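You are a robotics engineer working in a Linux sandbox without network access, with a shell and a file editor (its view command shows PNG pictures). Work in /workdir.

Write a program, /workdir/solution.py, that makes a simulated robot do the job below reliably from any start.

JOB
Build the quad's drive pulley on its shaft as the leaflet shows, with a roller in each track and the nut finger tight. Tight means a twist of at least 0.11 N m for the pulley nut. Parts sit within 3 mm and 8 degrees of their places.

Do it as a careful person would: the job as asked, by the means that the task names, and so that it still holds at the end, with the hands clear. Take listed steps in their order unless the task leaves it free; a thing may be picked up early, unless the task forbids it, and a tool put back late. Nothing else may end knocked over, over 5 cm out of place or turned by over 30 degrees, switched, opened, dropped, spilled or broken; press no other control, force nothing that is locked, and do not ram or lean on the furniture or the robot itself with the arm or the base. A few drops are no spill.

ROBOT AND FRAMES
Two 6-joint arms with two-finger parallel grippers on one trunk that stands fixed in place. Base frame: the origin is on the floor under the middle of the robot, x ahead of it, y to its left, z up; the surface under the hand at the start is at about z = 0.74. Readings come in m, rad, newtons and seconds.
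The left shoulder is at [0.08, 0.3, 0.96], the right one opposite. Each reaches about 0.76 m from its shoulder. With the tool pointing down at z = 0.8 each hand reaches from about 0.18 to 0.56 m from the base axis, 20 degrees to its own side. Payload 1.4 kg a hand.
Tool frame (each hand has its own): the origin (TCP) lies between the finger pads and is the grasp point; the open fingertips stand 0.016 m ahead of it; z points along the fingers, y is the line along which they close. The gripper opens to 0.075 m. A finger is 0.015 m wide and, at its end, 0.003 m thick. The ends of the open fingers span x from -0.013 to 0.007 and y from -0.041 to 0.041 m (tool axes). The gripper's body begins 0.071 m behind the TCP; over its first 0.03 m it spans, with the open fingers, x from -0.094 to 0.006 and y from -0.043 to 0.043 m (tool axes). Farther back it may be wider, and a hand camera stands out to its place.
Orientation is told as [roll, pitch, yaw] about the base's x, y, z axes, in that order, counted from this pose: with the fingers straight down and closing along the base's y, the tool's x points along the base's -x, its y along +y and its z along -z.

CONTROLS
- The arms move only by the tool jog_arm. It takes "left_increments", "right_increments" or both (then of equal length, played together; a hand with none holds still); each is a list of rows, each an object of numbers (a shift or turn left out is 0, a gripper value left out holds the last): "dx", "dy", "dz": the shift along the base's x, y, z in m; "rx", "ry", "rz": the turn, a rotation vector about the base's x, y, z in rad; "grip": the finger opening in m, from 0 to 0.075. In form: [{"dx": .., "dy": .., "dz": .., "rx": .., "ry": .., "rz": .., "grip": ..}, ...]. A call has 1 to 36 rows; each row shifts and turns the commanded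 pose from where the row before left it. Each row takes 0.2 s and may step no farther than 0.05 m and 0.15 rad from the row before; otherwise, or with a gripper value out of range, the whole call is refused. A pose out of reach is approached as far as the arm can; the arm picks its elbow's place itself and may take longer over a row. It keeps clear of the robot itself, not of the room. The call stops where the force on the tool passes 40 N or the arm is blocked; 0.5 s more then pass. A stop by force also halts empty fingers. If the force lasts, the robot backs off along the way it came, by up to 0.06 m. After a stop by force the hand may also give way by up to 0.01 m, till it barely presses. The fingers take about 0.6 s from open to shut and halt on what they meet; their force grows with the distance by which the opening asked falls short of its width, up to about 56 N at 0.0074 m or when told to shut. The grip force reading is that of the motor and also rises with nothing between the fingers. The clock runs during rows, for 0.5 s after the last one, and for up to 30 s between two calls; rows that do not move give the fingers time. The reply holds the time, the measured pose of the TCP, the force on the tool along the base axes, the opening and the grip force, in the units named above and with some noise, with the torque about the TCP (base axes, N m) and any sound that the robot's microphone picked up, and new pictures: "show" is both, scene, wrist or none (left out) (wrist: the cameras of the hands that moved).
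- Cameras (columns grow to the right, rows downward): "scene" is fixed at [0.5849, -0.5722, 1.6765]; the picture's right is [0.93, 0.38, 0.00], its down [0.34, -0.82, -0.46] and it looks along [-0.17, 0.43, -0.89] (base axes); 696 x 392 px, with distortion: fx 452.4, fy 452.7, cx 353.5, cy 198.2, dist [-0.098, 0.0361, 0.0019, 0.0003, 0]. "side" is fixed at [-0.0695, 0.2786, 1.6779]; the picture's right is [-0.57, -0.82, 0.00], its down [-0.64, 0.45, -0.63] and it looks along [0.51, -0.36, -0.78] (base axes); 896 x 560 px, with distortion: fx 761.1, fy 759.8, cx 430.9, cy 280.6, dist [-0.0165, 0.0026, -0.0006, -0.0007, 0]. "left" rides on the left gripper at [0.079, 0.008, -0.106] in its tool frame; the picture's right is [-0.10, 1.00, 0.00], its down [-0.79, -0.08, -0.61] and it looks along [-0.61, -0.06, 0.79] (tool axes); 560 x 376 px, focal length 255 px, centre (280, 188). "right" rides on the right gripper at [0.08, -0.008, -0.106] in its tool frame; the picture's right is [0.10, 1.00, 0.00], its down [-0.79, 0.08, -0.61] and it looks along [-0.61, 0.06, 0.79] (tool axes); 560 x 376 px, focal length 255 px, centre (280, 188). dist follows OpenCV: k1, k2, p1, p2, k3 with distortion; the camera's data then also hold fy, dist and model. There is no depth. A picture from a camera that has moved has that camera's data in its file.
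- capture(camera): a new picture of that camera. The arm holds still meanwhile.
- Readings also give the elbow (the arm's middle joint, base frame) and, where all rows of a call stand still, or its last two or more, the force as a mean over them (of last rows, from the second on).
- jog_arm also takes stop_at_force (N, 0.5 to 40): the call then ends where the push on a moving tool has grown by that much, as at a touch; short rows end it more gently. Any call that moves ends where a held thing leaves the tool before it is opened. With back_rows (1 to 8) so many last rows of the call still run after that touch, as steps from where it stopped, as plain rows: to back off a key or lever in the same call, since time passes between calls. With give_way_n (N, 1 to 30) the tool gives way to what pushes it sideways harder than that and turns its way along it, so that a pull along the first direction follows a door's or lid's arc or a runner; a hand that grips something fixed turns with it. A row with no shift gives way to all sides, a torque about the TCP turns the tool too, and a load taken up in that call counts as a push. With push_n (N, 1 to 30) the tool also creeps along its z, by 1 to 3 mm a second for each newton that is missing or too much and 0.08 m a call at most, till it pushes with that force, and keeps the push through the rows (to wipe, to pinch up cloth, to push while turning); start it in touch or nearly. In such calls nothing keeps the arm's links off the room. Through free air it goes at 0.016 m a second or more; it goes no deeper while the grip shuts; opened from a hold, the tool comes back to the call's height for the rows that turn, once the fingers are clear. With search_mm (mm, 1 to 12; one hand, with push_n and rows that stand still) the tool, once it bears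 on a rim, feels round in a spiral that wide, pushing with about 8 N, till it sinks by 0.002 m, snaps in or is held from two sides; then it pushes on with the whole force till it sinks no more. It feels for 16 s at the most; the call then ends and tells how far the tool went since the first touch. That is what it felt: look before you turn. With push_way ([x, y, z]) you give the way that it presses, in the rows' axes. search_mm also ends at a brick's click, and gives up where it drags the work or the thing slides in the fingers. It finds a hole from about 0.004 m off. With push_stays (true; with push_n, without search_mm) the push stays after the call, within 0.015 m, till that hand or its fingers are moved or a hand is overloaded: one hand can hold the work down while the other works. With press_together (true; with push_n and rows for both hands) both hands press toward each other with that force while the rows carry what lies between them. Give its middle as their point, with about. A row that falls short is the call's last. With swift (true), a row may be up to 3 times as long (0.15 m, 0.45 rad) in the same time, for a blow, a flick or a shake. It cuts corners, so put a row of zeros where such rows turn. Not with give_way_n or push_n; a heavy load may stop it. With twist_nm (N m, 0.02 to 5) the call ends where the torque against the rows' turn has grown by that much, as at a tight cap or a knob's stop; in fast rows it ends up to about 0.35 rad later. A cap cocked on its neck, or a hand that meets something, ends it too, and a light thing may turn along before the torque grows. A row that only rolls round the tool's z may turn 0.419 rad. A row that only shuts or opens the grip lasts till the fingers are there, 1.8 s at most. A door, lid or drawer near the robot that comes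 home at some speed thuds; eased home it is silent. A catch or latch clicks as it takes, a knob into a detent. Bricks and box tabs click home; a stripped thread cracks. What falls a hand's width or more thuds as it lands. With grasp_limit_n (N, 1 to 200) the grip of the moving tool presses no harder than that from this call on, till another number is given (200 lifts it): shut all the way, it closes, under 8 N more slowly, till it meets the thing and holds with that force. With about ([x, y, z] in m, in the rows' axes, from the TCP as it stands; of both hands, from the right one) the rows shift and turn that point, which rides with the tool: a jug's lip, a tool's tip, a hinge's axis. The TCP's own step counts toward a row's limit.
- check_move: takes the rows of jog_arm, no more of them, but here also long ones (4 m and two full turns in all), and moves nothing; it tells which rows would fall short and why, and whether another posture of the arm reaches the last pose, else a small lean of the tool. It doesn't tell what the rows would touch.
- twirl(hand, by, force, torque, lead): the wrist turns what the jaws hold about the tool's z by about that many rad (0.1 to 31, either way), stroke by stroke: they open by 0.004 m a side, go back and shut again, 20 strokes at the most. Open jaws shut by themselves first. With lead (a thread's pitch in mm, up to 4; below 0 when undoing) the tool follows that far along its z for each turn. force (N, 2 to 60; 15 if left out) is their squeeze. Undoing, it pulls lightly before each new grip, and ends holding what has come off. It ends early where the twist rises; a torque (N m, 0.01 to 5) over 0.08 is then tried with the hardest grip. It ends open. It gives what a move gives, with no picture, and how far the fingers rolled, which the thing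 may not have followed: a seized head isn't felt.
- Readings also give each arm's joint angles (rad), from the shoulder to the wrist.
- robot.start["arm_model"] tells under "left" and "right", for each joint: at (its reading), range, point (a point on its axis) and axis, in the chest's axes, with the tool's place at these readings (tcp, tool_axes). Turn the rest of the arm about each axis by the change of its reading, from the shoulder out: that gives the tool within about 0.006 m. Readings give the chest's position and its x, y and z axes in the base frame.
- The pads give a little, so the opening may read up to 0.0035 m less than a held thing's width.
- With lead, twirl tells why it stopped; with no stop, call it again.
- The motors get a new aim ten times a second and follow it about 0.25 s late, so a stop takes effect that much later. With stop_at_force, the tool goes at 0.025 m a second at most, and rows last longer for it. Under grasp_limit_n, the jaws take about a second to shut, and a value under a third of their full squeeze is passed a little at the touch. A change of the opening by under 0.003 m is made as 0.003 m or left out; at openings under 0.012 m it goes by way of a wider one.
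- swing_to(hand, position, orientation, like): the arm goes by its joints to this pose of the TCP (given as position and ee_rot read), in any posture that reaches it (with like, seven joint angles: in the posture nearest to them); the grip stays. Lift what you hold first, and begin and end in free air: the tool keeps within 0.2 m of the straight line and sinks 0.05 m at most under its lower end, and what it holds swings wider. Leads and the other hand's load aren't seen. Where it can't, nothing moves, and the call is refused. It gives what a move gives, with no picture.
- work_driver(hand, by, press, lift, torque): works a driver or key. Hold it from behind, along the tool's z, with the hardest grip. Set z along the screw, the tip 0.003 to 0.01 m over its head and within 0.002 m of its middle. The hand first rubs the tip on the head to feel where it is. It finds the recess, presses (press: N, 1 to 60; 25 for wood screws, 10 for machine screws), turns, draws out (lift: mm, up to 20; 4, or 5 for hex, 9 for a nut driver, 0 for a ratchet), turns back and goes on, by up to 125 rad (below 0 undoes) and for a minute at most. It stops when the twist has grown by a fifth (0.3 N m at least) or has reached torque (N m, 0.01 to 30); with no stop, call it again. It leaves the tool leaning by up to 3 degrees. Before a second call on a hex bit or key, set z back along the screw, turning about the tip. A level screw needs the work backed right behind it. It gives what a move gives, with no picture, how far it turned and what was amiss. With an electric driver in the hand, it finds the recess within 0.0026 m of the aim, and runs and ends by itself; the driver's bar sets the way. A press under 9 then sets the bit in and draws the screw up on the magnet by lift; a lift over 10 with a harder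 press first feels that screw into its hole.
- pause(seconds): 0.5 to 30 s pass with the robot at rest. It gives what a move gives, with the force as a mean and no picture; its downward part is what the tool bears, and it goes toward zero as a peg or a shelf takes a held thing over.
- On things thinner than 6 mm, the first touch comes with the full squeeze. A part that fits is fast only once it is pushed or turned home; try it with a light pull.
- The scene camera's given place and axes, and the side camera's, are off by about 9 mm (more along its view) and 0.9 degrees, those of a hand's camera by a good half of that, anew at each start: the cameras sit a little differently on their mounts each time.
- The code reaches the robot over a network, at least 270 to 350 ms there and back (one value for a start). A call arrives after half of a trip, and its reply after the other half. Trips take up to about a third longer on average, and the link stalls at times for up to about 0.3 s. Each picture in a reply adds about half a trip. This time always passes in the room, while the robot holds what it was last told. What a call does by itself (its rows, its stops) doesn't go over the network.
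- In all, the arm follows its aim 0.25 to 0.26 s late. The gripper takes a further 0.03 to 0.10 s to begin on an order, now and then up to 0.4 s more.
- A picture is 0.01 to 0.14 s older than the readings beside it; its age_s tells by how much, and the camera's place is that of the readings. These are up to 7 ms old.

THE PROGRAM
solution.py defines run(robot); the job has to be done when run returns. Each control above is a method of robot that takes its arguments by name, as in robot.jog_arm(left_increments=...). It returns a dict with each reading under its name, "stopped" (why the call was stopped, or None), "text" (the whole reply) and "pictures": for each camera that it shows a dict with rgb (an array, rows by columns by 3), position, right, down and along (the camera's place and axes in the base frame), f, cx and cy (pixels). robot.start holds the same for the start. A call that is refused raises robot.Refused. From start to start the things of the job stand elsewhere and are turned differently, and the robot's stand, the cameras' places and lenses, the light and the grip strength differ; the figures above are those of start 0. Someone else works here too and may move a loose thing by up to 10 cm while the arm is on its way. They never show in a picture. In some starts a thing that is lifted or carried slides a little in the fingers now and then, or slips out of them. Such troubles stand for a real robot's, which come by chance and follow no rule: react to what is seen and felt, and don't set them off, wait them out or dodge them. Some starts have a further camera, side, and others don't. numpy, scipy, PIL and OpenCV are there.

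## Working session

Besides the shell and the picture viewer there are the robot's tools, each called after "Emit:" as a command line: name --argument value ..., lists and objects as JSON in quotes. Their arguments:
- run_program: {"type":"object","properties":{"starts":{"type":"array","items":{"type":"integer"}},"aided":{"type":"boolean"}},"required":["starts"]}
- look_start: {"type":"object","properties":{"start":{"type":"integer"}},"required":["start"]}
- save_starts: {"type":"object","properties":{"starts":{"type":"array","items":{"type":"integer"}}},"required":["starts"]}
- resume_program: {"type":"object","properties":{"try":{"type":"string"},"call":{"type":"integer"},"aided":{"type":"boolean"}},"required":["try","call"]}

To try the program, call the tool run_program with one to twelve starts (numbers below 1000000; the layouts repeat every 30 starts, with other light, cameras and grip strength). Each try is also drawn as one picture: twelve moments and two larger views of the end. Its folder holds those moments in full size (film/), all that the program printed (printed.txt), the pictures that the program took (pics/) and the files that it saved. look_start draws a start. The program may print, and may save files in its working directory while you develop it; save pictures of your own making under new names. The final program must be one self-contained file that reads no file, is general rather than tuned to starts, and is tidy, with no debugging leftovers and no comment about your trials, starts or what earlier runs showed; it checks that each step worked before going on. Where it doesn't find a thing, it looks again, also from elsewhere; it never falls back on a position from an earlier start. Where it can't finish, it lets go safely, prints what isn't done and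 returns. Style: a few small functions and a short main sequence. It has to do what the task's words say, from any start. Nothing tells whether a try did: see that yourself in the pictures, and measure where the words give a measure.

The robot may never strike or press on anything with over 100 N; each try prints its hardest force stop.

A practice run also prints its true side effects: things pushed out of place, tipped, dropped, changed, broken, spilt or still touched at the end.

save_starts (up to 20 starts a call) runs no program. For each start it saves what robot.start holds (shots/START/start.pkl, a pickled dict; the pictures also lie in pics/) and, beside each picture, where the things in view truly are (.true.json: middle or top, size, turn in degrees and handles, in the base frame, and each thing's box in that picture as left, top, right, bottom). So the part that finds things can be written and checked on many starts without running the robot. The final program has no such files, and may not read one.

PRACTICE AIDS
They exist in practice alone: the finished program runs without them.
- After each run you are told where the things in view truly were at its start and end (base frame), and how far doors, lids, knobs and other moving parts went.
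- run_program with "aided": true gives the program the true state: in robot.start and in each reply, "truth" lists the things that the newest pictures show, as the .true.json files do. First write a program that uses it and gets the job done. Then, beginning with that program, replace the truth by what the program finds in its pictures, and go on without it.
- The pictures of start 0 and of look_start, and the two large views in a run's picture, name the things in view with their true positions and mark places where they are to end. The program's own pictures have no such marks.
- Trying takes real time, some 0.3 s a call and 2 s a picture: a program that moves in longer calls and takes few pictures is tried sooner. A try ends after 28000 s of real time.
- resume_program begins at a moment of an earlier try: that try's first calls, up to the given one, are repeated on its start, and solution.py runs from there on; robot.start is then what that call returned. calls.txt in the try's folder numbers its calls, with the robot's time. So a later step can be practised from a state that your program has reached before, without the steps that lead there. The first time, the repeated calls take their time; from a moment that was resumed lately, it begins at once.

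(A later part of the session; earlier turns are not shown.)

View /workdir/tmp/a.png

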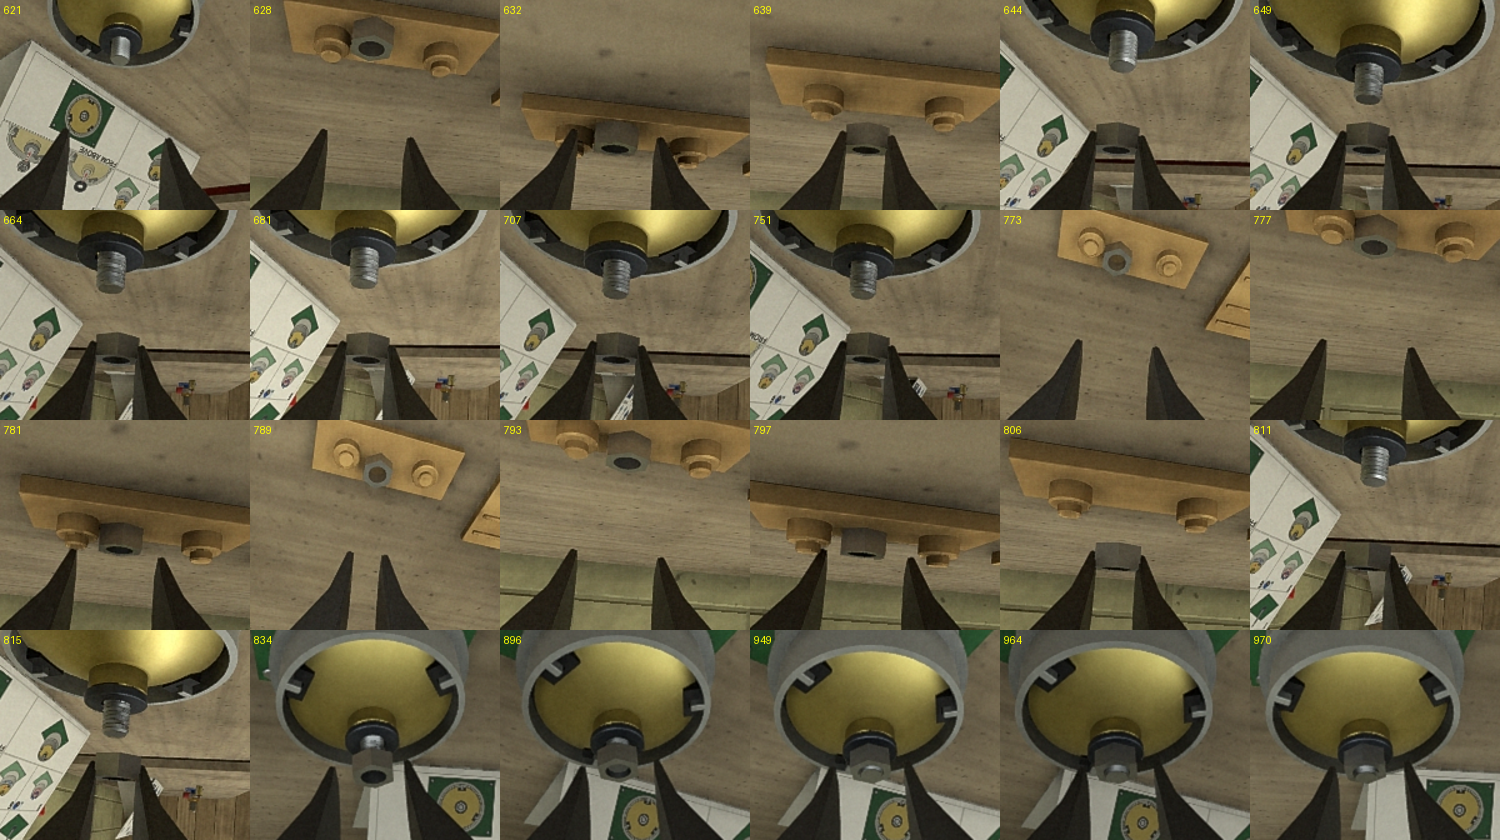

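```bash
cd /workdir && sed -n '770,782p' runs/053_start144/calls.txt | tr '\n' ';'; echo; echo "stroke stops in logged runs, by kind:"; cat runs/04[2-8]_start*/log.txt runs/054_start144/log.txt | grep -E '^[0-9]+ .*tighten/stroke.*stopped' | sed -E 's/.*hand\): //' | cut -c1-40 | sort | uniq -c; printf 'def run(robot):\n    print(robot.start["time"])\n' > solution.py
```

```text
770 1282.4 s jog_arm;771 1283.5 s jog_arm;772 1285.0 s jog_arm;773 1286.2 s jog_arm;774 1287.9 s jog_arm;775 1294.4 s jog_arm;776 1296.0 s jog_arm;777 1300.0 s jog_arm;778 1301.2 s jog_arm;779 1302.6 s jog_arm;780 1304.3 s jog_arm;781 1311.6 s jog_arm;782 1313.1 s jog_arm;
stroke stops in logged runs, by kind:
     70 the torque grew by the amount asked; the
```

Emit:
resume_program --try "053_start144" --call 776 --aided true

```text
start 144: the program ran to its end; ended at 1296 s after 0 calls; force stops 2, the hardest at 44 N; side effects: none; picture: runs/055_start144/film.png
truly, at the start (base frame, m): finned sheave middle [0.491, 0.257, 0.755], turned -94.0 degrees; pulley sleeve middle [0.397, 0.066, 0.76], turned 150.0 degrees; sliding sheave middle [0.461, 0.404, 0.759], turned -84.0 degrees; roller weight middle [0.455, -0.031, 0.757], turned 0.0 degrees; roller weight middle [0.455, -0.075, 0.757], turned 0.0 degrees; roller weight middle [0.455, -0.119, 0.757], turned 0.0 degrees; roller weight middle [0.499, -0.031, 0.757], turned 0.0 degrees; roller weight middle [0.499, -0.075, 0.757], turned 0.0 degrees; roller weight middle [0.499, -0.119, 0.757], turned 0.0 degrees; ramp plate middle [0.603, -0.143, 0.752], turned 74.0 degrees; pulley washer middle [0.468, -0.197, 0.758], turned -90.0 degrees; pulley nut middle [0.46, -0.235, 0.756], turned -93.0 degrees
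truly, at the end (base frame, m): finned sheave middle [0.499, 0.1, 0.777], turned -117.0 degrees; pulley sleeve middle [0.498, 0.099, 0.812], turned 73.0 degrees; sliding sheave middle [0.498, 0.1, 0.811], turned -19.0 degrees; roller weight middle [0.518, 0.117, 0.815], turned 41.0 degrees; roller weight middle [0.503, 0.075, 0.815], turned -79.0 degrees; roller weight middle [0.474, 0.109, 0.815], turned 161.0 degrees; roller weight middle [0.493, 0.126, 0.815], turned 101.0 degrees; roller weight middle [0.479, 0.083, 0.815], turned -141.0 degrees; roller weight middle [0.523, 0.091, 0.815], turned -20.0 degrees; ramp plate middle [0.498, 0.1, 0.83], turned 101.0 degrees; pulley washer middle [0.499, 0.1, 0.845], turned -57.0 degrees; pulley nut middle [0.498, 0.1, 0.862], turned -174.0 degrees; pulley leaflet middle [0.756, 0.343, 0.873], turned -90.0 degrees
1296.0
```

```bash
cd /workdir && cp tmp/final_v1.py solution.py && cmp solution.py runs/053_start144/solution.py && echo "final restored" && wc -l solution.py
```

```text
final restored
1341 solution.py
```

Emit:
run_program --starts '[174]' --aided false

```text
start 174: the program ran to its end; ended at 1390 s after 796 calls; force stops 1, the hardest at 40 N; side effects: none; picture: runs/056_start174/film.png
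truly, at the start (base frame, m): finned sheave middle [0.491, 0.257, 0.755], turned -94.0 degrees; pulley sleeve middle [0.397, 0.066, 0.76], turned 150.0 degrees; sliding sheave middle [0.461, 0.404, 0.759], turned -84.0 degrees; roller weight middle [0.455, -0.031, 0.757], turned 0.0 degrees; roller weight middle [0.455, -0.075, 0.757], turned 0.0 degrees; roller weight middle [0.455, -0.119, 0.757], turned 0.0 degrees; roller weight middle [0.499, -0.031, 0.757], turned 0.0 degrees; roller weight middle [0.499, -0.075, 0.757], turned 0.0 degrees; roller weight middle [0.499, -0.119, 0.757], turned 0.0 degrees; ramp plate middle [0.603, -0.143, 0.752], turned 74.0 degrees; pulley washer middle [0.468, -0.197, 0.758], turned -90.0 degrees; pulley nut middle [0.46, -0.235, 0.756], turned -93.0 degrees
truly, at the end (base frame, m): finned sheave middle [0.498, 0.1, 0.777], turned -118.0 degrees; pulley sleeve middle [0.498, 0.1, 0.812], turned 59.0 degrees; sliding sheave middle [0.498, 0.1, 0.811], turned -20.0 degrees; roller weight middle [0.493, 0.126, 0.815], turned 100.0 degrees; roller weight middle [0.503, 0.074, 0.815], turned 100.0 degrees; roller weight middle [0.474, 0.109, 0.815], turned 160.0 degrees; roller weight middle [0.519, 0.117, 0.815], turned 40.0 degrees; roller weight middle [0.478, 0.084, 0.815], turned -142.0 degrees; roller weight middle [0.522, 0.091, 0.815], turned -20.0 degrees; ramp plate middle [0.498, 0.1, 0.83], turned 100.0 degrees; pulley washer middle [0.498, 0.1, 0.845], turned -59.0 degrees; pulley nut middle [0.498, 0.1, 0.852], turned -14.0 degrees
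Starting over, since the ramp plate has been moved.
Starting over, since the fingers missed the nut.
The pulley is built and its nut is tight.
```

```bash
cd /workdir && cmp solution.py runs/051_start120/solution.py && echo same; grep -nE "open\(|pickle|truth|DBG|imwrite|log\(" solution.py; tail -n 16 solution.py
```

```text
same
481:        self.tints = np.log((cv2.GaussianBlur(colours, (0, 0), .6) + 4) / (arm.table_colour + 4)) @ mix


def run(robot):
    cell = Cell(robot)
    left = cell.parts[1:]
    try:
        build(cell, left)
        print('The pulley is built and its nut is tight.')
    except (Trouble, robot.Refused) as trouble:
        print(f'Stopped, since {trouble}. Not done:', ', '.join([part.name for part in left] + ['tightening the nut']))
    for arm in cell.arms:
        with contextlib.suppress(Trouble, robot.Refused):
            if arm.load:
                free_hands(cell, arm.load)
            arm.jog(rest=2, grip=max(arm.gap, .033))
            arm.park()
```

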